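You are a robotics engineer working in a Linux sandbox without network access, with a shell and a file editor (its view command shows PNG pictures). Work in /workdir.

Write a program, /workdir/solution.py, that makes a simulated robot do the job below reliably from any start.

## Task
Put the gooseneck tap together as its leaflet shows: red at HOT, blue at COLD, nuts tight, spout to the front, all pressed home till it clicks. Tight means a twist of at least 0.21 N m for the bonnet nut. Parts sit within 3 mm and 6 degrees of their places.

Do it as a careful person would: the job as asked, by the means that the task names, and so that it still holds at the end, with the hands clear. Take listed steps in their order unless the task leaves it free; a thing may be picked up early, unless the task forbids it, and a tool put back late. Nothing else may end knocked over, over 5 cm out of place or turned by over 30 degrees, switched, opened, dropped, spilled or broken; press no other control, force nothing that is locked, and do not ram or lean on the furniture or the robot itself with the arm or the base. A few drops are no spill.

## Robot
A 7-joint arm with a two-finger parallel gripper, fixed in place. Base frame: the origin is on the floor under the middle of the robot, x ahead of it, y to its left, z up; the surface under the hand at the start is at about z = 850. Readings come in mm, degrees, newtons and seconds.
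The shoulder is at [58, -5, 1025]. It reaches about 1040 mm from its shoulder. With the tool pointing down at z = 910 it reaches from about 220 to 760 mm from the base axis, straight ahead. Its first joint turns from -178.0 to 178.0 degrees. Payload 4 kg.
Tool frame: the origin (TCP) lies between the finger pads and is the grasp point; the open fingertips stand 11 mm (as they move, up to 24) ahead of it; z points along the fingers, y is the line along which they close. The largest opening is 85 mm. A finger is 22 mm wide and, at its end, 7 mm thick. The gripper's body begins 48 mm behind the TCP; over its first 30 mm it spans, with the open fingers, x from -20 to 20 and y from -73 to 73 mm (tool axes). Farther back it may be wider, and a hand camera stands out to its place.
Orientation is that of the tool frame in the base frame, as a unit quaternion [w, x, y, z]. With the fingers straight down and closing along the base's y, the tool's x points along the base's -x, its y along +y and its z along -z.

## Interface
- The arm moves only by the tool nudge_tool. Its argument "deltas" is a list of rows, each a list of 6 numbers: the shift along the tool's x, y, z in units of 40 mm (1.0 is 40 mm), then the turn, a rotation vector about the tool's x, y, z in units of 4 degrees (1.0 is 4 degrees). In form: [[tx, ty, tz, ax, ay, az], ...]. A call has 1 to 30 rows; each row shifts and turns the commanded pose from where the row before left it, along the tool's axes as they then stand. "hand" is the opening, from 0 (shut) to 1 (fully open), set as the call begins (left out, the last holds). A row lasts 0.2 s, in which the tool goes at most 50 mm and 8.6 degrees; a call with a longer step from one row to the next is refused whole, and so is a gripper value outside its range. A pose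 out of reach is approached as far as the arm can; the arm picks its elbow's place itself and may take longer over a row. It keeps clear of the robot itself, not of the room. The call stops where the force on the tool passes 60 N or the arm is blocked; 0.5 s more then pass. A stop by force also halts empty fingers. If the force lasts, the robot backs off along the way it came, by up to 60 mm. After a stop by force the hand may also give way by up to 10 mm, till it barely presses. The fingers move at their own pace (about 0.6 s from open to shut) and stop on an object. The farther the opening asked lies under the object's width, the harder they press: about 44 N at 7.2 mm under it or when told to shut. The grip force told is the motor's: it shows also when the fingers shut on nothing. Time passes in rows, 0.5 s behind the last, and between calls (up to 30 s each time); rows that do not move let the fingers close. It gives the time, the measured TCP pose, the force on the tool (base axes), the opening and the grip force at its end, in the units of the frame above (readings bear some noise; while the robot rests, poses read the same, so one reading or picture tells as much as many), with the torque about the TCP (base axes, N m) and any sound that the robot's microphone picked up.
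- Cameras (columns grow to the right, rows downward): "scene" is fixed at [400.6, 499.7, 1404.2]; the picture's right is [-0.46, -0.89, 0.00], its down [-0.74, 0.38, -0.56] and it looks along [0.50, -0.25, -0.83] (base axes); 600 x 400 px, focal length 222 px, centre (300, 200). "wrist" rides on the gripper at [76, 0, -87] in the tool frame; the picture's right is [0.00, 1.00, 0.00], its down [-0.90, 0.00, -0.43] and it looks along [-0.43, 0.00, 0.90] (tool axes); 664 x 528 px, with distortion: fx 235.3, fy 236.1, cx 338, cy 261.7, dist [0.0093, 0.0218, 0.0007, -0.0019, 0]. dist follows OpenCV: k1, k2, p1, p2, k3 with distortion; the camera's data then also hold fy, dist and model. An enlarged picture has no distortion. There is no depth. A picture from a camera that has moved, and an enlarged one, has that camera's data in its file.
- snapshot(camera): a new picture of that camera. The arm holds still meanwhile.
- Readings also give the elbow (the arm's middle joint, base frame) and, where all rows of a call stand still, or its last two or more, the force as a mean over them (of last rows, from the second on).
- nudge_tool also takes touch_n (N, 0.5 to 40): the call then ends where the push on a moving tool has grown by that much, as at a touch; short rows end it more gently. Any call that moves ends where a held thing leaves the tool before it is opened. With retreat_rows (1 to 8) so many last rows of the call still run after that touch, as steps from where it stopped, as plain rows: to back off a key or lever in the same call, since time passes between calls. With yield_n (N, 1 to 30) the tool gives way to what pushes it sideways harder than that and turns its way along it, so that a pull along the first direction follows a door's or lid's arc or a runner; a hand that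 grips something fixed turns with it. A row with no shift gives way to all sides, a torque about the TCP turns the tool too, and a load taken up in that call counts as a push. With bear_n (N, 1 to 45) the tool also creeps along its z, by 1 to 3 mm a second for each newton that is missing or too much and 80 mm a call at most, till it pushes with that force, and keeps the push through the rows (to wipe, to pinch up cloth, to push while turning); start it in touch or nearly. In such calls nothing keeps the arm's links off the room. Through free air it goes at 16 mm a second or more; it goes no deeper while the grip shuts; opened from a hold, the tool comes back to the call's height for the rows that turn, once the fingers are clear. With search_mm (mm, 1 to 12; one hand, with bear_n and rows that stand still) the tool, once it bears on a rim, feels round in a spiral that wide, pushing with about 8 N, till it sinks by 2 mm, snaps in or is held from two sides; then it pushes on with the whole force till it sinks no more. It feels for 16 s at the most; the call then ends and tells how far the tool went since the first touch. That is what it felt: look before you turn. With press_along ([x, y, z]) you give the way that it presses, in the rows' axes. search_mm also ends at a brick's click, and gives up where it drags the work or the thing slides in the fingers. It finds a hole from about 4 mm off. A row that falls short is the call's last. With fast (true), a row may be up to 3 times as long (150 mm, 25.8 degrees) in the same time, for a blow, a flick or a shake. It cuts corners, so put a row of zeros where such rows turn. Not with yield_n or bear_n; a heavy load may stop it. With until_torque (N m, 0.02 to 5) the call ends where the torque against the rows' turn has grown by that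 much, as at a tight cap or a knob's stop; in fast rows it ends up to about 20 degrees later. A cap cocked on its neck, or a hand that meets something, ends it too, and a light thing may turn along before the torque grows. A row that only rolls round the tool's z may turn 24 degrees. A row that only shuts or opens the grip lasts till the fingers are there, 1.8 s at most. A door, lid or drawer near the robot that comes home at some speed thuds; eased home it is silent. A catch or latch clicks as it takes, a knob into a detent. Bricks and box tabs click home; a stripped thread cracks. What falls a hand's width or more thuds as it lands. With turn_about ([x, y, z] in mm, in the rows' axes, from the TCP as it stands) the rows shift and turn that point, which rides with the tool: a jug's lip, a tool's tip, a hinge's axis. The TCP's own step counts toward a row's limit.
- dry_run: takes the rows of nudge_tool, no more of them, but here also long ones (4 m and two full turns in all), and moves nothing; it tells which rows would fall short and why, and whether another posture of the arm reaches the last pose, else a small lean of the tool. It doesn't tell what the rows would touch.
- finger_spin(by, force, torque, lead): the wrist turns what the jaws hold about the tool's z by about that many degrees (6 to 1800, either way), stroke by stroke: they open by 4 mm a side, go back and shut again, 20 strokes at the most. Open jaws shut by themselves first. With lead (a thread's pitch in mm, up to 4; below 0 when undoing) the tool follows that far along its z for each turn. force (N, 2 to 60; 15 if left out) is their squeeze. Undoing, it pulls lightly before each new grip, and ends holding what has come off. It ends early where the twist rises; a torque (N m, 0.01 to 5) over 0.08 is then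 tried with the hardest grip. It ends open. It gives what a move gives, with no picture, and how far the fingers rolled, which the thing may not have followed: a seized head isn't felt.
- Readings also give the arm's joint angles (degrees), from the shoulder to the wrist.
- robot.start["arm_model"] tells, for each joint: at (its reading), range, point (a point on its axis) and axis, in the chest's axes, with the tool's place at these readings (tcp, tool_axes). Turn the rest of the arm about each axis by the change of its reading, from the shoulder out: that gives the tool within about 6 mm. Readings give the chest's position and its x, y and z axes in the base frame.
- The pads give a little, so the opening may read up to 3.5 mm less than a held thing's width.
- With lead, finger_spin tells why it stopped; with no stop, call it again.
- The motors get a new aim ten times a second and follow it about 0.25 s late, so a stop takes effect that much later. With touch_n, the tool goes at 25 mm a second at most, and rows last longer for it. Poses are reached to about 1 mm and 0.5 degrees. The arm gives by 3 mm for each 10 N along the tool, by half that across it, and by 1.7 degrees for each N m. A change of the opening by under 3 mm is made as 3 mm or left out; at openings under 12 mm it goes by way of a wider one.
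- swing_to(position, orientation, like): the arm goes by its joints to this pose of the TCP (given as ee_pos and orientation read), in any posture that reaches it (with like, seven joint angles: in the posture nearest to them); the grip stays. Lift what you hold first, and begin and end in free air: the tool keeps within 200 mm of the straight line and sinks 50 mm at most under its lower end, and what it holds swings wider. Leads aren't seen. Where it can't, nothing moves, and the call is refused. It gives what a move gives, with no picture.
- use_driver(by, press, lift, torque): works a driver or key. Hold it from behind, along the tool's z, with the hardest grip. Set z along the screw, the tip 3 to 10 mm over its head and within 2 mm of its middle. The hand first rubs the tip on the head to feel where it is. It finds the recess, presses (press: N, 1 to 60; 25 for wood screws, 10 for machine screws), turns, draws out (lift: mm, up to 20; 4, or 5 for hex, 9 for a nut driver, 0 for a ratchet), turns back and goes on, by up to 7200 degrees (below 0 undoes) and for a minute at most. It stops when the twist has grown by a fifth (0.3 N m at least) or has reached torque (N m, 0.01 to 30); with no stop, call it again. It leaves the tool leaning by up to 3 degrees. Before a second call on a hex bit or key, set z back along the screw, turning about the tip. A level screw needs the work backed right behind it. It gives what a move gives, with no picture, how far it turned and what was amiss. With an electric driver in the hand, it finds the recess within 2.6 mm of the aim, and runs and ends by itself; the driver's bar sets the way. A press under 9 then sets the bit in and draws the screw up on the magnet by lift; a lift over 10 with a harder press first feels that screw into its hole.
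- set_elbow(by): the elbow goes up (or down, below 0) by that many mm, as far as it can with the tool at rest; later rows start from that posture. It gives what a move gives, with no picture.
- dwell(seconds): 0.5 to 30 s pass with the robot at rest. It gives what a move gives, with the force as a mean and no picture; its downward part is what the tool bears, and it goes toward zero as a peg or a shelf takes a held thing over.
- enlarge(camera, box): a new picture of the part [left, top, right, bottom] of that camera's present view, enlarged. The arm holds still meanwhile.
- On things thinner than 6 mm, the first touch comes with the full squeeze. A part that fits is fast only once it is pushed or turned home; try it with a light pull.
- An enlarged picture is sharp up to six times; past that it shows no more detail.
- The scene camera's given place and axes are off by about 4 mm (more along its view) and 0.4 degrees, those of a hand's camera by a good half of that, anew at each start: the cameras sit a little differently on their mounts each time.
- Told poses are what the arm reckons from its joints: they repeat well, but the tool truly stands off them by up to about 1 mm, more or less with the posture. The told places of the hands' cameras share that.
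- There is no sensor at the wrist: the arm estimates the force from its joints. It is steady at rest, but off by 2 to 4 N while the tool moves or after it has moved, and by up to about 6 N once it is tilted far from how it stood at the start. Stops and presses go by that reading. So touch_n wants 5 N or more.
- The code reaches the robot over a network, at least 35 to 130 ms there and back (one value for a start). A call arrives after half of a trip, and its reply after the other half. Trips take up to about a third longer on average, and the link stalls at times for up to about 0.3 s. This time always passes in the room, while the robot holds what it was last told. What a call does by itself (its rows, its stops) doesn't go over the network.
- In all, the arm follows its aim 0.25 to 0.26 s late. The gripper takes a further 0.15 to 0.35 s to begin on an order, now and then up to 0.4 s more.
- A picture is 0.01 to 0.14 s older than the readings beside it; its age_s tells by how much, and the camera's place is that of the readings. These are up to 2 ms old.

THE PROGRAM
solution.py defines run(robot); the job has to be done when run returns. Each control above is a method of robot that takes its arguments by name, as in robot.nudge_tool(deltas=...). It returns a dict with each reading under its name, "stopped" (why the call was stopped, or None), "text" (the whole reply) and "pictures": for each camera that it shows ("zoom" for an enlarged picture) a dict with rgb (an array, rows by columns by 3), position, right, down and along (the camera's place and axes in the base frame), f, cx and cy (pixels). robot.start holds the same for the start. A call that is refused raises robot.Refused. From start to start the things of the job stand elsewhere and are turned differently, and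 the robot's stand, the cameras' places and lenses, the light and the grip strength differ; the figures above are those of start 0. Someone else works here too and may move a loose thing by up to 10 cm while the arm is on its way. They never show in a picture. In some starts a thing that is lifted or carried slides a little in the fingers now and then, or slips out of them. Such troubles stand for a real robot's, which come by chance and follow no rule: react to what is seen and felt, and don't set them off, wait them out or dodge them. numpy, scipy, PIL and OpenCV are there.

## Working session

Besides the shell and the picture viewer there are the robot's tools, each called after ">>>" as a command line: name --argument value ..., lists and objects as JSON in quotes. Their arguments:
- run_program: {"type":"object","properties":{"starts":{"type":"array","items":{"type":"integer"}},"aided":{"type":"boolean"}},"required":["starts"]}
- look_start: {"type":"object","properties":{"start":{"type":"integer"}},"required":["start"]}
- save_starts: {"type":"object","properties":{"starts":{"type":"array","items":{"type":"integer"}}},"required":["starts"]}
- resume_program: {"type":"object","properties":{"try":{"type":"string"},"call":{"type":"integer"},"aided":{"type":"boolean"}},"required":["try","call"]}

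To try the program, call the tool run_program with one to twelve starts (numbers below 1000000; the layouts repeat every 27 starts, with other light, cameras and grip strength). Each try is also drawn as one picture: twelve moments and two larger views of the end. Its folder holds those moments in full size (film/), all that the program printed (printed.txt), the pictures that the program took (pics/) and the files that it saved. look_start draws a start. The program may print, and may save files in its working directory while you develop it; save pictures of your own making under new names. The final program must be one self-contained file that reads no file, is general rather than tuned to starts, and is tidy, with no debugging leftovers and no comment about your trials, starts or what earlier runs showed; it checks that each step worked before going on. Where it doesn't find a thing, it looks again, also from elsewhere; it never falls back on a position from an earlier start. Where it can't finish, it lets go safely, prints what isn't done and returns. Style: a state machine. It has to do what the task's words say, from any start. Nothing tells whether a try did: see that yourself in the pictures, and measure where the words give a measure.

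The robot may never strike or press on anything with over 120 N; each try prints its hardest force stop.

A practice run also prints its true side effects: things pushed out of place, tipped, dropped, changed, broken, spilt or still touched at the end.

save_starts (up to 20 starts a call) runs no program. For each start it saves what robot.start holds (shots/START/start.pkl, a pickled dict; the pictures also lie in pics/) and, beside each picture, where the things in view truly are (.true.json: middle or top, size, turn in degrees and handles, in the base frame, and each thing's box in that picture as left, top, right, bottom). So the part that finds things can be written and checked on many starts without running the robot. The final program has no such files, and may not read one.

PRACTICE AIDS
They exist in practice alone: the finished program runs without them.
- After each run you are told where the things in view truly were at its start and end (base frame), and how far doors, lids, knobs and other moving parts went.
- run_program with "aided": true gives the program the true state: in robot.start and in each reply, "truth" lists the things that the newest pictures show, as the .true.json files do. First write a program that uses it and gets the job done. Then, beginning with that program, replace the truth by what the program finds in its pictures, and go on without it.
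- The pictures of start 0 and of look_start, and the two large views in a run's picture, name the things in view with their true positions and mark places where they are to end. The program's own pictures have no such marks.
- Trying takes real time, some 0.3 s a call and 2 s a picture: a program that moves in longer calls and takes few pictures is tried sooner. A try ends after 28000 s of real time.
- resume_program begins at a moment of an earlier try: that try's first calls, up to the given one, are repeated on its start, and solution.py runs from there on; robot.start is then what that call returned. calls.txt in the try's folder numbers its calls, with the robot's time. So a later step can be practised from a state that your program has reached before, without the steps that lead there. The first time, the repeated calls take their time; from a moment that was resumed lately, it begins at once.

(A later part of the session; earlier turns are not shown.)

```bash
cd /workdir; cat src/j_job.py
```

```text
# ---------------------------------------------------------------------------------------------
# The job
# ---------------------------------------------------------------------------------------------

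State = enum.Enum("State", "SURVEY NEXT LOCATE PICK SET_DOWN INSERT SCREW CHECK PRESS INSPECT RECOVER GIVE_UP DONE")


class Job:
    """The state machine. Each state has a method of its name, which returns the next state."""
    PATIENCE = 10    # the setbacks that one step may have
    TIGHT = 0.45     # N m
    DOWN = 1.8       # the most that a part which is home may seem to stand over its seat

    def __init__(self, robot):
        self.robot, self.arm = robot, Arm(robot)
        self.bench = Bench(self.arm)
        self.leaflet, self.body = Thing(LEAFLET), Part(BODY_KIND)
        self.eye, self.finder, self.planner = Eye(self.arm, self.bench), Finder(self.bench, self.body), Planner(self.bench)
        self.loose = [Part(kind) for kind, _ in STEPS]
        self.trays = list(self.bench.trays.values())
        self.bench.things = [self.leaflet, self.body] + self.trays + self.loose
        self.mounted = []    # a Placed solid for each step that is done
        self.part = self.plan = None
        self.setbacks = self.presses = self.set_downs = self.misses = self.sweeps = 0
        self.tight, self.trouble = False, None
        self.silent = []     # the parts that are down, but have not clicked

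    def run(self):
        state = State.SURVEY
        while state is not State.DONE:
            note("==", state.name, self.part and self.part.kind.name)  #dev
            try:
                state = getattr(self, state.name.lower())()
            except (Setback, self.robot.Refused) as trouble:
                note("!! SETBACK", state.name, self.part and self.part.kind.name, trouble, loud=True)  #dev
                self.trouble, self.setbacks = trouble, self.setbacks + 1
                state = State.RECOVER if self.setbacks <= self.PATIENCE else State.GIVE_UP

    @property
    def place(self):
        """Where the part of this step belongs, in the body's frame."""
        kind, (x, y) = STEPS[len(self.mounted)]
        return Pose((x, y, kind.seat))

    @property
    def seat(self):
        return self.body.pose @ self.place

    @property
    def carried(self):
        return self.arm.tool @ self.bench.grasp

    @property
    def clicked(self):
        """Whether the part of this step has clicked, with all before it still fast."""
        return self.arm.clicks + len(self.silent) > sum(kind.clicks for kind, _ in STEPS[:len(self.mounted)])

    def gap(self, goal):
        """How far the held part is over that pose."""
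        return self.carried.p[2] - goal.p[2]

    # ----- looking for things -----

    def sweep(self):
        """Pictures of the whole bench, each time from another side."""
        self.sweeps += 1
        x = 520 if self.leaflet.pose is None else np.clip(self.leaflet.pose.p[0] - 170, 430, 570)
        return self.eye.sweep(x, -90 if self.sweeps % 2 else 90)

    def review(self, part, views, centre, half):
        """Finds the part anew in wide views, and with it all else that is no longer where it was."""
        astray = [(thing, centre, half) for thing in [part] + self.trays if thing is part or thing.pose is None]
        for other in [self.body] + self.trays + self.loose:
            if other in self.bench.standing(part) and sum(v.inside(v.project(other.middle), 40) for v in views) > 1:
                if self.finder.fit(other, other.pose, views, 3)[0] < Finder.LIKELY:
                    astray.append((other, other.middle[:2], (120, 120)))
        for other, _, _ in astray:
            other.pose = None
        for other, centre, half in sorted(astray, key=lambda a: -a[0].shape.radius):
            self.finder.find([other], views, centre, half)

    def pin_down(self, part):
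        """Finds the part exactly: where it was last, or else around there, or else anywhere on the bench."""
        def confirmed():
            for _ in range(3):
                aim = part.middle
                if not self.finder.confirm(part, self.eye.looks(aim, min(part.shape.radius + 14, 90))):
                    break
                if norm(part.middle - aim) < 12:
                    return True
            return False

        if part.pose is not None and confirmed():
            return
        areas = [WHOLE_BENCH] if part.pose is None else [(part.middle[:2], (135, 135)), WHOLE_BENCH]
        for area in areas:
            part.decoys = []
            views = self.sweep() if area is WHOLE_BENCH else self.eye.looks(np.r_[area[0], self.bench.table + 20], 130, 340)
            part.upright &= self.setbacks == 0
            self.review(part, views, *area)
            while part.pose is not None and len(part.decoys) < 4:
                if confirmed():
                    return
                part.decoys.append(part.middle)
                self.finder.find([part], views, *area)
        raise Setback(f"the {part.kind.name} is not to be found")

    def look_in_hand(self):
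        shape = self.part.shape
        if self.finder.in_hand(self.eye.take(self.carried @ shape.middle, shape.radius + 10)) < 0.15:
            raise Setback("the part is not to be seen in the hand")

    # ----- moves that several states use -----

    def go_over(self, tools, opening=None, lift=0):
        """Goes over the first of these tool poses that there is a way to, and gives its index. If the opening that the
        hand is to have there is given, the handiest comes first."""
        obstacles = self.bench.obstacles(self.part)
        for index in range(len(tools)) if opening is None else self.planner.handiest(tools, opening, obstacles)[:5]:
            if self.bench.travel(self.bench.above(tools[index], lift)):
                return index
        raise Setback("there is no way to the place")

    def let_go(self, spare=7):
        self.part.pose, self.bench.held = self.carried, None
        self.arm.set_hand(max(self.bench.hold.width, self.arm.opening) + spare)
        self.bench.withdraw()

    def holds(self):
        return -self.bench.hold.give < self.arm.opening - self.bench.hold.width < 7

    def draw_from_holder(self):
        """Sets the held part upright, so that it does not wedge, and draws it out slowly."""
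        part, arm = self.part, self.arm
        upright = arm.aim.turned(rotation_onto(part.pose.axis, UP), part.pose @ (0, 0, 11))
        arm.move(upright.shifted(UP * 2), 1)
        arm.move(upright.shifted(UP * 28), 2)

    def feed(self, goal, aside=np.zeros(3)):
        """Lowers the held part toward that pose until it bears, and feels for the opening if it meets a rim."""
        kind, arm, tool = self.part.kind, self.arm, goal @ self.bench.grasp.inverse()
        arm.move(tool.shifted(aside + UP * max(self.gap(goal), kind.entry + 15)))
        if not arm.lower(tool.shifted(aside + UP * (kind.entry + 4)), 5):
            raise Setback("something is in the way over the seat")
        entry = tool.shifted(UP * (kind.entry + 3))
        arm.move(entry)
        note("at entry", goal.local(self.carried.p), round(self.carried.tilt, 1))  #dev
        if norm((entry.p - arm.tool.p)[:2]) > 0.5:
            arm.move(arm.aim.shifted(entry.p - arm.tool.p))
        for _ in range(5):
            before = self.gap(goal)
            arm.move(arm.aim.shifted(-UP * (before + 2)), 2.5, touch_n=6)
            note("touch at gap", round(self.gap(goal), 1), goal.local(self.carried.p))  #dev
            if not self.holds():
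                break
            if self.gap(goal) < kind.engaged:
                return
            if self.gap(goal) > before - 2:    # only a touch that stops it twice is a rim
                arm.press(12, search_mm=4)
        raise Setback("the part has not gone in")

    def push_home(self):
        """Presses the held part until it clicks or is down; a keyed part is turned to and fro if it sticks."""
        kind, arm = self.part.kind, self.arm
        for force in np.unique(np.minimum((22, 30, 38, 45), kind.press)):
            if self.clicked:
                break
            arm.press(float(force))
            if norm(self.seat.local(self.carried.p)[:2]) > 5 and not self.clicked:
                raise Setback("the part has slid off its seat")
        for turn in (5, -10, 15, -20, 10) if kind.period == 180 else ():
            if self.gap(self.seat) > 1.5:
                arm.press(kind.press, blend(arm.aim, arm.aim.turned(rot(UP * turn), self.carried.p), 5, 1))
        note("pressed to gap", round(self.gap(self.seat), 1), self.seat.local(self.carried.p), arm.clicks)  #dev
        arm.press(1.5)

    # ----- the states -----

    def survey(self):
        """Finds the leaflet and the body, calibrates the camera on the body, and finds the loose parts."""
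        self.bench.go_home()
        self.eye.error = Pose()
        views, scene = self.sweep(), self.robot.start["pictures"]["scene"]
        self.leaflet.pose = self.finder.find_leaflet(views + [View(scene, told_pose(scene))])
        if not self.finder.find([self.body], views, *WHOLE_BENCH):
            raise Setback("the tap body is not to be found")
        if self.eye.calibrate(self.body) < Finder.FOUND:
            raise Setback("the tap body does not look as it should")
        note("calibrated", self.eye.error.p, rotvec(self.eye.error.R), self.body.pose.p, self.body.pose.yaw, self.leaflet.pose.p)  #dev
        for view in views:
            view.camera = view.camera @ self.eye.error
        things = self.trays + self.loose
        for kind in sorted({thing.kind for thing in things}, key=lambda kind: (-kind.shape.radius, kind.name)):
            found = self.finder.find([thing for thing in things if thing.kind is kind], views, *WHOLE_BENCH)
            if found and kind is SPOUT_KIND:
                self.bench.headroom = 70
        return State.NEXT

    def next(self):
        """Takes up the leaflet's next step."""
        self.setbacks = self.presses = self.set_downs = 0
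        self.tight = False
        if len(self.mounted) == len(STEPS):
            return State.INSPECT
        parts = [part for part in self.loose if part.kind is STEPS[len(self.mounted)][0]]
        self.part = min(parts, key=lambda part: np.inf if part.pose is None else norm(part.pose.p))
        return State.LOCATE

    def locate(self):
        self.pin_down(self.part)
        return State.PICK

    def pick(self):
        """Takes the part by a grip that serves to put it in, or else to lay it down a better way."""
        part, arm, bench = self.part, self.arm, self.bench
        if self.set_downs > 6:
            raise Setback(f"the {part.kind.name} does not come to stand right")
        for self.plan in self.planner.plans(part, self.seat, 50 + 120 * max(0, self.set_downs - 1))[:6]:
            arm.set_hand(self.plan.opening)
            if bench.travel(bench.above(part.pose @ self.plan.grip)):
                break
            part.failed_grips.append(part.pose.R @ self.plan.grip.R)
        else:
            if not self.at_seat():
                self.part = next((twin for twin in self.loose if twin.kind is part.kind and twin is not part), part)
            raise Setback(f"there is no way to grip the {part.kind.name}")
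        grip, bench.hold = self.plan.grip, self.plan.hold
        note("plan", round(self.plan.cost), grip.p, round(grip.yaw), round(180 - grip.tilt), self.plan.opening, self.plan.release, round(180 - (part.pose @ grip).tilt))  #dev
        lowest = (part.pose @ grip @ hand_at(round(arm.opening)).corners)[:, 2].min()
        arm.lower((part.pose @ grip).shifted(UP * (part.points[:, 2].max() + 14 - lowest)), 5)
        if not self.finder.still_there(part, self.eye.take(part.middle, part.shape.radius + 8)):
            raise Setback(f"the {part.kind.name} is not where it was")
        part.upright, tool = False, part.pose @ grip
        if not arm.lower(tool, 4):
            arm.move(arm.aim.shifted(UP))
        if arm.tool.p[2] < tool.p[2] + np.ptp(bench.hold.span) / 2 + 1:
            arm.set_hand(0)
        if not self.holds():
            part.failed_grips.append(tool.R)
            raise Setback(f"the fingers have not got the {part.kind.name}")
        grasp = arm.tool.inverse() @ part.pose
        bench.held, bench.grasp = part, grasp.shifted(-Y_AXIS * (grasp @ bench.hold.centre)[1])
        self.misses = 0
        if part.stowed:
            self.draw_from_holder()
        bench.withdraw()
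        if not self.holds():
            raise Setback(f"the {part.kind.name} has slipped out")
        return State.INSERT if self.plan.release is None else State.SET_DOWN

    def set_down(self):
        """Sets the held part down, as nearly upright as the grip allows, to take it again by a better grip."""
        part, arm, bench = self.part, self.arm, self.bench
        self.look_in_hand()
        tilts, obstacles = [t for t in part.kind.releases if t >= (self.plan.release or 0)], bench.obstacles()
        choices = (self.planner.releases(part, bench.hold, bench.grasp.inverse(), tilt, obstacles) for tilt in tilts)
        tools = [tool for _, tool in next(filter(None, choices), [])]
        tool = tools[self.go_over(tools, lift=40)]
        note("release", tool.p, round(180 - tool.tilt), round((tool @ bench.grasp).tilt))  #dev
        if part.kind.holder and (tool @ bench.grasp).tilt < 20:
            self.look_in_hand()
            self.finder.still_there(bench.trays[part.kind.holder[0]], self.eye.take(bench.holder(part).p, 70))
            self.feed(spun(self.carried.yaw, bench.holder(part).p))
        else:
            arm.move(tool.shifted(UP * 40), 10)
            arm.lower(tool.shifted(-UP * 0.5), 3)
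        if not self.holds():
            raise Setback("the part has slipped out")
        self.let_go(10)
        self.set_downs += 1
        return State.LOCATE

    def insert(self):
        """Carries the part over its seat, looks at both, and puts it in."""
        kind, arm, bench = self.part.kind, self.arm, self.bench
        aside = Pose(-Y_AXIS * kind.sidestep)
        self.misses += 1
        for _ in range(3):
            tools = [self.seat @ aside @ spun(turn) @ bench.grasp.inverse() for turn in kind.seatings]
            turn = kind.seatings[self.go_over(tools, arm.opening + 7, kind.entry + 15)]
            self.look_in_hand()
            if self.carried.tilt < 3:
                break
        if not self.finder.still_there(self.body, self.eye.take(self.body.pose @ (self.place.p[0] / 3, 0, 65), 75)):
            self.pin_down(self.body)
            raise Setback("the tap body was not where it had been")
        self.feed(self.seat @ spun(turn), self.body.pose.R @ aside.p)
        if kind is not NUT_KIND:
            self.push_home()
        elif arm.tool.tilt > 177 and bench.hold is NUT_HOLD:
            return State.SCREW
        self.let_go()
        return State.CHECK

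    def screw(self):
        """Runs the nut down its thread, and tightens it with the hardest grip."""
        part, arm, bench = self.part, self.arm, self.bench
        if not bench.held:
            nut = spun(part.pose.yaw, np.r_[self.seat.p[:2], part.pose.p[2]])
            bench.hold = hold = NUT_HOLD
            grips = [Pose(UP * (hold.span[0] + fingertip(hold.width)), pointing_down(side)) for side in hold.sides]
            arm.set_hand(hold.width + 13)
            grip = grips[self.go_over([nut @ grip for grip in grips], arm.opening)]
            if not arm.lower(nut @ grip, 4):
                raise Setback("the fingers have not got round the nut")
            arm.set_hand(0)
            bench.held, bench.grasp = part, grip.inverse()
        for _ in range(4):
            arm.call("finger_spin", by=1440, force=15, torque=0.3, lead=1.6)
            if arm.stopped:
                break
        note("spun to gap", round(self.gap(self.seat), 1), self.seat.local(self.carried.p))  #dev
        slack = arm.moment[2]
        arm.set_hand(0)
        for _ in range(7):
            arm.follow([arm.aim.turned(rot(-UP * 3), self.carried.p)])
            self.tight = min(arm.moment[2], arm.moment[2] - slack + 0.05) > self.TIGHT
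            if self.tight:
                break
        note("tight", self.tight, arm.moment[2], slack)  #dev
        self.let_go(13)
        return State.CHECK

    def check(self):
        """Looks whether the part is home, and if it is not, what is left to do."""
        part, kind, body = self.part, self.part.kind, self.body
        part.pose, middle = self.seat, body.pose @ (self.place.p[0] / 2, 0, 85)
        views = self.eye.looks(middle, 80)
        if not self.finder.confirm(body, views):
            part.pose = None
            self.pin_down(body)
            part.pose = self.seat
            raise Setback("the tap body was not where it had been")
        score, part.pose = self.finder.in_seat(part, self.seat, views)
        if score < Finder.FOUND or part.pose.p[2] > self.seat.p[2] + self.DOWN:
            note("check again", round(score, 2), self.seat.local(part.pose.p))  #dev
            views += self.eye.looks(middle, 80, earlier=views)
            score, part.pose = self.finder.in_seat(part, self.seat, views)
        if score < Finder.FOUND:
            score, part.pose = best_of((score, part.pose), self.finder.askew(part, self.seat, views, 0, kind.entry + 6))
        gap = part.pose.p[2] - self.seat.p[2]
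        note("check", round(score, 2), self.seat.local(part.pose.p), round(part.pose.tilt, 1), round(min(abs(wrap(part.pose.yaw - self.seat.yaw - turn)) for turn in kind.seatings), 1), self.clicked, self.tight)  #dev
        if score < Finder.FOUND:
            part.pose = Pose(np.r_[self.seat.p[:2], self.bench.table])
            return State.LOCATE
        twisted = kind.clicks and abs(wrap(part.pose.yaw - self.seat.yaw, kind.period or 360)) > 5
        down, self.presses = gap < self.DOWN and not twisted, self.presses + 1
        if down and kind.clicks and not self.clicked and self.presses > 5:
            self.silent.append(kind.name)
        if down and (self.tight if kind is NUT_KIND else self.clicked or not kind.clicks):
            self.mounted.append(Placed(kind.shape, spun(part.pose.yaw - body.pose.yaw, self.place.p)))
            body.shape = Shape(BODY.solids + self.mounted, BODY.lines)
            self.loose.remove(part)
            self.bench.things.remove(part)
            return State.NEXT
        if self.presses > 6:
            self.setbacks = self.PATIENCE
            raise Setback(f"the {kind.name} does not go home")
        if gap < kind.engaged + 2 and kind is NUT_KIND:
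            return State.SCREW
        return State.PRESS if gap < kind.engaged + 2 and kind.flat_top and self.presses % 3 else State.PICK

    def press(self):
        """Presses on the part's top with the shut fingers; with their lower edge, where the hand has to lean."""
        arm, top = self.arm, np.r_[self.seat.p[:2], self.part.points[:, 2].max()]
        arm.set_hand(0)
        for lean in (0, 12, 24):
            axes = [pointing_down(yaw, pitch) for yaw in ALL_ROUND for pitch in {-lean, lean}]
            tools = [Pose(top, R) @ Pose((np.sign(R[2, 0].round(2)) * (PAD_HALF_WIDTH - 2), 0, -fingertip(0) - lean / 25))
                     for R in axes]
            if self.planner.handiest(tools, 0, self.bench.obstacles(self.part)):
                break
        arm.lower(tools[self.go_over(tools, 0, 20)].shifted(-UP * 3), 3)
        for force in (25, 35, 45):
            if not self.clicked:
                arm.press(force)
        self.bench.withdraw()
        return State.CHECK

    def inspect(self):
        """A last look at the whole tap, which also leaves the hand clear of it."""
        self.part = None
        views = self.eye.looks(self.body.pose @ (0, -15, 110), 100, 300)
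        if not self.finder.confirm(self.body, views):
            self.pin_down(self.body)
        print("The tap is put together" + "".join(f", but a {name} has not clicked" for name in self.silent) + ".")
        return State.DONE

    def recover(self):
        """Backs off after a setback, and goes on from what the hand still holds."""
        part, arm, bench = self.part, self.arm, self.bench
        arm.wait(2)
        if bench.held and not self.holds():
            part.pose, bench.held = self.carried, None
            part.pose = part.pose if self.at_seat() else Pose(np.r_[part.middle[:2], bench.table])
        if bench.hold and not bench.held:
            arm.set_hand(max(arm.opening, bench.hold.width + 7))
        bench.withdraw()
        if self.setbacks % 3 == 2 or arm.kinematics.margin(arm.joints) < 3:
            bench.go_home()
        if self.setbacks % 3 == 0 and part and part.pose is not None and not bench.held and not self.at_seat():
            self.review(part, self.sweep(), *(WHOLE_BENCH if self.setbacks > 3 else (part.middle[:2], (60, 60))))
        if self.body.pose is None and part:
            self.pin_down(self.body)
        if bench.held:
            regrip = self.plan.release is not None or self.misses > (3 if part.kind.holder else 1)
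            return State.SET_DOWN if regrip and self.setbacks % 4 else State.INSERT
        if part:
            return State.CHECK if part.pose is None or self.at_seat() else State.LOCATE
        return State.INSPECT if self.mounted else State.SURVEY

    def at_seat(self):
        offset = self.part.pose.p - self.seat.p
        return norm(offset[:2]) < 10 and offset[2] > -10

    def give_up(self):
        """Puts down what the hand holds, where it was taken from, and tells what is not done."""
        try:
            if self.bench.held:
                self.bench.withdraw()
                tool = self.part.pose @ self.plan.grip
                if self.bench.travel(self.bench.above(tool)):
                    self.arm.lower(tool, 4)
                    self.let_go()
            self.bench.withdraw()
        except (Setback, self.robot.Refused):
            pass
        missing = ", ".join(kind.name for kind, _ in STEPS[len(self.mounted):]) or "the last look"
        print(f"Stopped, because {self.trouble}. Not done: {missing}.")
        return State.DONE


def run(robot):
    Job(robot).run()
```

```bash
cd /workdir; cat src/h_planner.py; cat dev/t21.py; cat dev/t15.py; cat dev/sum.sh; cat dev/lg.sh
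```

```text
# ---------------------------------------------------------------------------------------------
# Choosing grips
# ---------------------------------------------------------------------------------------------

# `release` is the tilt at which the part is to be set down, or None if it goes straight to its seat.
Plan = collections.namedtuple("Plan", "cost hold grip opening release")


class Planner:
    """A grip is the tool's pose in the part's frame. The hand always comes straight down to it."""
    STEEPEST = 62    # the most that the hand may be pitched close to the table

    def __init__(self, bench):
        self.bench, self.kinematics = bench, bench.arm.kinematics

    def strain(self, tool, opening, obstacles):
        """How awkward it is to come down to this pose: 0 if easy, infinite if it can't be done."""
        margin = min(self.kinematics.margin(self.kinematics.posture(tool.shifted(UP * rise))) for rise in (0, 85))
        if margin < 7:
            return np.inf
        room = min(obstacles.from_hand(tool.shifted(UP * rise), opening) for rise in (0, 20, 45, 80))
        return np.inf if room < 1 else max(0, 25 - margin) + 4 * max(0, 9 - room)

    def handiest(self, tools, opening, obstacles):
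        """The indices of those tool poses that can be reached, the handiest first."""
        costs = [self.strain(tool, opening, obstacles) + 0.02 * abs(wrap(tool.yaw - self.bench.arm.tool.yaw))
                 for tool in tools]
        return [i for i in np.argsort(costs) if costs[i] < np.inf]

    @staticmethod
    def sides(part):
        """The holds, each with a heading of the hand, at which the fingers close on the part level."""
        high_side, sides = heading(part.pose.R[2]), []
        for hold in part.kind.holds:
            if not 14 < part.pose.tilt < 166:
                sides += [(hold, side) for side in hold.sides]
            elif hold.sides is ALL_ROUND:
                sides += [(hold, high_side), (hold, high_side + 180)]
            else:
                sides += [(hold, side) for side in hold.sides if abs(wrap(side - high_side, 180)) < 16]
        return sides

    def grip(self, part, hold, R, rest, drop, obstacles):
        """The grip with these tool axes at which the pads cover most of the part, or None. The fingertips stay off the
        surface it lies on and off its neighbours, and reach at most `drop` under zero when it is brought to `rest`."""
        if angle_between(part.pose.R @ R[:, 2], -UP) > self.STEEPEST:
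            return None
        tip = fingertip(hold.width)
        across, depth = (g.ravel() for g in np.meshgrid(np.arange(-14, 14.1, 1), np.arange(-3, 14.1, 0.5)))
        places = hold.centre - np.outer(across, R[:, 0]) - np.outer(tip - depth, R[:, 2])
        corners = places[:, None] + np.array([(-PAD_HALF_WIDTH, 0, tip), (PAD_HALF_WIDTH, 0, tip)]) @ R.T
        on_pad = (np.outer(np.linspace(*hold.span, 9), UP) - places[:, None]) @ R
        margins = np.minimum(PAD_HALF_WIDTH - np.abs(on_pad[..., 0]), tip - on_pad[..., 2])
        contact = np.clip(margins / 3, 0, 1).mean(1) * np.ptp(hold.span)
        under = np.maximum(-(rest @ corners)[..., 2].min(1), 0)
        floor = max(part.foot[2], self.bench.table)
        allowed = (under <= drop + 0.01) & ((part.pose @ corners)[..., 2].min(1) > floor + 1.2)
        near = (part.pose.local(obstacles.near(part.pose @ hold.centre, hold.width / 2 + 25)) - hold.centre) @ R
        x, _, z = near[np.abs(np.abs(near[:, 1]) - hold.width / 2 - 6) < 7].T
        allowed &= ~((np.abs(x + across[:, None]) < PAD_HALF_WIDTH + 3.5) & (z < depth[:, None] + 2.5)).any(1)
        merit = contact - 0.3 * under - 0.05 * np.hypot(across, depth - 8)
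        merit[~allowed | (contact < 2.5)] = -np.inf
        grip = Pose(places[merit.argmax()], R)
        if merit.max() == -np.inf:
            return None
        on_the_way = [(part.pose @ grip).shifted(UP * rise).local(part.points) for rise in (0, 20)]
        return grip if hand_at(round(hold.width + 7)).distance(np.vstack(on_the_way)) > 0.5 else None

    def plan(self, part, hold, grip, obstacles, cost, release):
        """The plan to take the part by this grip, with the fingers as wide as there is room for."""
        tool = part.pose @ grip
        cost += hold.cost + 0.02 * abs(wrap(tool.yaw - self.bench.arm.tool.yaw))
        cost += sum(60 * (tool.R.T @ failed)[1, 1] ** 20 * max(tool.axis @ failed[:, 2], 0) ** 6
                    for failed in part.failed_grips)
        plans = [Plan(cost + self.strain(tool, opening, obstacles) + extra, hold, grip, opening, release)
                 for opening, extra in ((hold.width + 13, 0), (hold.width + 7, 6))]
        return min(plans, key=lambda plan: plan.cost)

    def plans_to_seat(self, part, seat, obstacles):
        """Grips by which the part can be put straight into its seat. The more they lean, the less exact they are."""
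        kind, plans, at_seat = part.kind, [], {}
        for lean in (0, 6, 12, 24, 30, 36, 48, 60, 70, 80):
            base = lean ** 2 / 10 + 10 * (lean > 0)
            if min([plan.cost for plan in plans], default=np.inf) < base:
                break
            for pitch, (hold, side) in itertools.product({-lean, lean}, self.sides(part)):
                grip = self.grip(part, hold, pointing_down(side, pitch), Pose(-UP * hold.span[0]), 0, obstacles)
                if grip is None:
                    continue
                keys = [(hold, pitch, round(side + turn) % 360) for turn in kind.seatings]
                for key, turn in zip(keys, kind.seatings):
                    if key not in at_seat:
                        at_seat[key] = self.strain(seat @ spun(turn) @ grip, hold.width + 7, obstacles)
                cost = base + min(at_seat[key] for key in keys)
                if cost < np.inf:
                    plans.append(self.plan(part, hold, grip, obstacles, cost, None))
        return plans

    @staticmethod
    def laid(kind, grip, tilt):
        """The part's pose when the hand pitches it to that tilt and it touches a floor at zero."""
        pitch = np.degrees(np.arctan2(-grip.R[2, 0], -grip.R[2, 2]))
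        return kind.shape.resting(pointing_down(0, pitch - np.copysign(tilt, pitch)) @ grip.R.T)

    def spots(self, part, obstacles):
        """The few free places, on the trays or between them, at which the part is best set down; or else its own."""
        places = self.bench.floor(*WHOLE_BENCH, 10)
        places = places[self.bench.outside(places) < -45]
        room = obstacles.apart(places, 0) - part.shape.radius
        costs = np.abs(norm(places[:, :2]) - 520) / 2 + 5 * np.maximum(25 - room, 0)
        costs += 1.5 * np.maximum(130 - obstacles.apart(places, 20), 0) + 30 * (places[:, 2] == self.bench.table)
        spots = []
        for i in np.argsort(costs):
            if len(spots) < 5 and room[i] > 0 and all(norm(places[i] - spot) > 80 for spot in spots):
                spots.append(places[i])
        return spots or [part.foot]

    def releases(self, part, hold, grip, tilt, obstacles):
        """The handiest tool poses that set the part down at that tilt, as (cost, pose). A part that is laid on its
        side is to point where the hand can come from, to stand it up."""
        laid, found = self.laid(part.kind, grip, tilt), []
        if 180 - (laid @ grip).tilt > self.STEEPEST:
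            return []
        laid = laid.shifted(UP * max(0, 1.2 - (laid @ grip @ hand_at(round(hold.width)).corners)[:, 2].min()))
        if part.kind.holder and tilt == 0:
            holder = self.bench.holder(part)
            laid, spots = Pose(R=laid.R), [holder.p] if holder else []
        else:
            spots = self.spots(part, obstacles)
        for spot in spots:
            for pose in (spun(yaw, spot) @ laid for yaw in range(0, 360, 30)):
                cost = self.strain(pose @ grip, hold.width + 10, obstacles)
                if cost < np.inf and 80 < tilt < 100:
                    leans = pointing_down(heading(pose.axis), -53), pointing_down(heading(-pose.axis), 36)
                    regrips = [Pose(pose @ hold.centre, R) @ Pose((0, 0, -14)) for R in leans]
                    cost += min(self.strain(tool, hold.width + 7, obstacles) for tool in regrips)
                found += [(cost, pose @ grip)] if cost < np.inf else []
            if sum(cost < 15 for cost, _ in found) > 3:
                break
        return sorted(found, key=lambda f: f[0])[:6]

    def plans_to_set_down(self, part, obstacles, toll, plans):
        """Adds grips by which the part can be set down nearer to upright, or else at a handier spot."""
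        now, at_spot = part.pose.tilt, {}
        for tilt, lean in itertools.product(part.kind.releases, (0, 6, 12, 24, 36, 45, 53, 60)):
            base = toll + tilt / 2 + lean ** 2 / 100 + 100 * (tilt > max(now - 35, 0))
            if tilt > now + 45 or min([plan.cost for plan in plans], default=np.inf) < base:
                continue
            pitches = {round(sign * (now + way * lean)) for sign in (-1, 1) for way in (-1, 1)}
            pitches = [pitch for pitch in pitches if abs(abs(pitch) - tilt) <= self.STEEPEST and abs(pitch) <= 180]
            for pitch, (hold, side) in itertools.product(pitches, self.sides(part)):
                R = pointing_down(side, pitch)
                rest = self.laid(part.kind, Pose((0, 0, 0), R), tilt).shifted(-UP * 1.2)
                grip = self.grip(part, hold, R, rest, 7 if tilt else 1, obstacles)
                if grip is None:
                    continue
                plan = self.plan(part, hold, grip, obstacles, base + (abs(pitch) - tilt) ** 2 / 100, tilt)
                if plan.cost < np.inf and (hold, pitch, tilt) not in at_spot:
                    releases = self.releases(part, hold, grip, tilt, obstacles)
                    at_spot[hold, pitch, tilt] = releases[0][0] if releases else np.inf
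                plans.append(plan._replace(cost=plan.cost + at_spot.get((hold, pitch, tilt), np.inf)))
        return plans

    def plans(self, part, seat, toll):
        """All ways to take the part, the handiest first. `toll` is the cost of setting it down on the way."""
        obstacles = self.bench.obstacles(part)
        plans = self.plans_to_set_down(part, obstacles, toll, self.plans_to_seat(part, seat, obstacles))
        return sorted((plan for plan in plans if plan.cost < np.inf), key=lambda plan: plan.cost)
from off import *
import base, os
g=base.Finder.find.__globals__; g['note']=lambda *a,**k: None
def shares_of(tangents):
    return (unit(tangents*(1,1,0)) @ level(np.arange(0,180,45)).T * norm(tangents[:,:2])[:,None])**4
def scans(shape, guesses, views, places, step):
    found, tiles = collections.defaultdict(list), (places[:, :2] // 120) @ (1, 100)
    tiles = [np.nonzero(tiles == tile)[0] for tile in np.unique(tiles)]
    for guess in guesses:
        points, tangents = outline_from_above(shape, guess, 36 + int(shape.radius / 2))
        if not len(points): continue
        t=guess.R[:, :1].T*0
        h=heading(guess.axis) if 1<guess.tilt<179 else 0
        sh=(unit(tangents*(1,1,0)) @ level(h+np.arange(0,180,45)).T * norm(tangents[:,:2])[:,None])**4
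        W=np.c_[np.full(len(points),1/len(points)), sh/np.maximum(sh.sum(0),1)].astype(np.float32)
        total, seen = np.zeros((len(places),5)), np.zeros(len(places))
        for view in views:
            pixels = view.project(guess @ shape.middle + places)
            inside = view.inside(pixels, 10)
            seen += inside
            if shape.paint in ("red", "blue"):
                inside[inside] = view.look_up(pixels[inside], view.paint_map, shape.paint, view.f / 80) > 0.5
            for chosen in filter(len, (tile[inside[tile]] for tile in tiles)):
                total[chosen] += view.support(points, tangents, places[chosen], 0.5 * step)[0]@W
        T=total/(seen+.4)[:,None]; m,lo,bal=T[:,0],T[:,1:].min(1),T[:,1:].mean(1)
        for name,scores in dict(mean=m,bal=bal,q15=np.minimum(m,.15+lo),q05=np.minimum(m,.05+lo),half=(m+lo)/2,lo=lo).items():
            found[name] += [(scores[i], guess, i) for i in np.argsort(-scores)[:300] if scores[i] > 0.03]
    def gen(found):
        best = []
        for s, guess, i in sorted(found, key=lambda f: -f[0]):
            pose = guess.shifted(places[i])
            if all(norm(pose @ shape.middle - other @ shape.middle) > max(8, shape.radius / 4) or angle_between(pose.axis, other.axis) > 40 for other in best):
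                best.append(pose); yield s,pose
    return {k:gen(v) for k,v in found.items()}
def rank(job,part,vs,centre,half,T,tilt):
    kind=part.kind; F=job.finder
    step, turn = next((step, turn) for least, step, turn in F.GRAINS if part.shape.radius > least)
    guesses=[p for r in part.rests for p in kind.headings(r,turn)]
    places=job.bench.floor(centre,half,step,*([] if part.upright else [(job.body,95,45,28),(job.body,78,26,40)])); far=job.bench.outside(places)>20
    zone=places[far==(job.bench.outside(T[None])[0]>20)]; out={}
    for name,G in scans(kind.sketch or kind.shape,guesses,vs,zone,step).items():
        n=0; out[name]='-'
        for s,p in itertools.islice(G,50):
            if norm((p@kind.shape.middle-T)[:2])<7 and (abs(p.tilt-tilt)<35 or kind.shape.radius<15): out[name]=f'{n}({s:.2f})'; break
            n+=F.vacant(part,p)
    return ' '.join(f'{k}={v}' for k,v in out.items())
if __name__=='__main__':
  cases=pickle.load(open('cases.pkl','rb'))
  for run,step,name,r,ns,T,tilt,_ in cases[int(sys.argv[1])::2]:
    if run<'025' or (name=='pull rod' and tilt<20): continue
    V=Views(run); job=offline(run,step); part=job.part; part.upright=False; vs=[V[n] for n in ns]
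    area=WHOLE_BENCH if r==205 else (vs[0].point[:2],(135,135))
    print(run,name,r,tilt,rank(job,part,vs,*area,np.array(T),tilt),flush=True)
from off import *
import re,base
g=base.Finder.find.__globals__; g['note']=lambda *a,**k: None
for run in sys.argv[1:]:
    V=Views(run); N=sorted(V.info); L=open(rundir(run)+'/log.txt').read().split('#### step ')[1:13]; out=[]
    def pair(n): return [V[N[N.index(n)-1]],V[n]]
    for k,txt in enumerate(L):
        job=offline(run,k); part=job.part
        m=re.search(r'\[(\d+) \d+s\] confirm '+part.kind.name+r' ([\d.]+)',txt)
        c=re.findall(r'\[(\d+) \d+s\] check ([\d.]+)',txt)
        if not m or not c: continue
        vs=pair(int(m[1])); job.finder.confirm(part,vs); s=job.finder.score(part,part.pose,vs)
        vs=pair(int(c[-1][0])); part.pose=job.seat; sb=job.finder.fit(job.body,job.body.pose,vs,8,(-4,0,4))[0]; s2=job.finder.in_seat(part,job.seat,vs)[0]
        out.append(f'{k}:{s-float(m[2]):+.2f}/{s2-float(c[-1][1]):+.2f}({min(s,s2):.2f},{sb:.2f})')
    print(run[-2:],' '.join(out),flush=True)
#!/bin/bash
# per start: check gaps (T = clicked/tight), net snaps
for d in /workdir/runs/$1_*; do echo ${d##*start} snaps $(( $(grep -o "heard.*" $d/log.txt | grep -o snap | wc -l) - $(grep -o "heard.*" $d/log.txt | grep -o pop | wc -l) )) thuds $(grep -c thud $d/log.txt) tight $(grep '\] tight' $d/log.txt | awk '{print $5}') gaps $(grep -E '\] check -?[0-9]' $d/log.txt | sed -E 's/.*\[[^ ]+ [^ ]+ (-?[0-9]+\.?[0-9]?)[^ ]*\] [^ ]+ [^ ]+ (.)[a-z]+ (.).*/\1\2/; s/F//' ); done
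#!/bin/bash
d=$(ls -d /workdir/runs/$1* | tail -1)
grep -vE '^\[[^]]*\] \. ' $d/log.txt | cut -c1-${2:-200}
```

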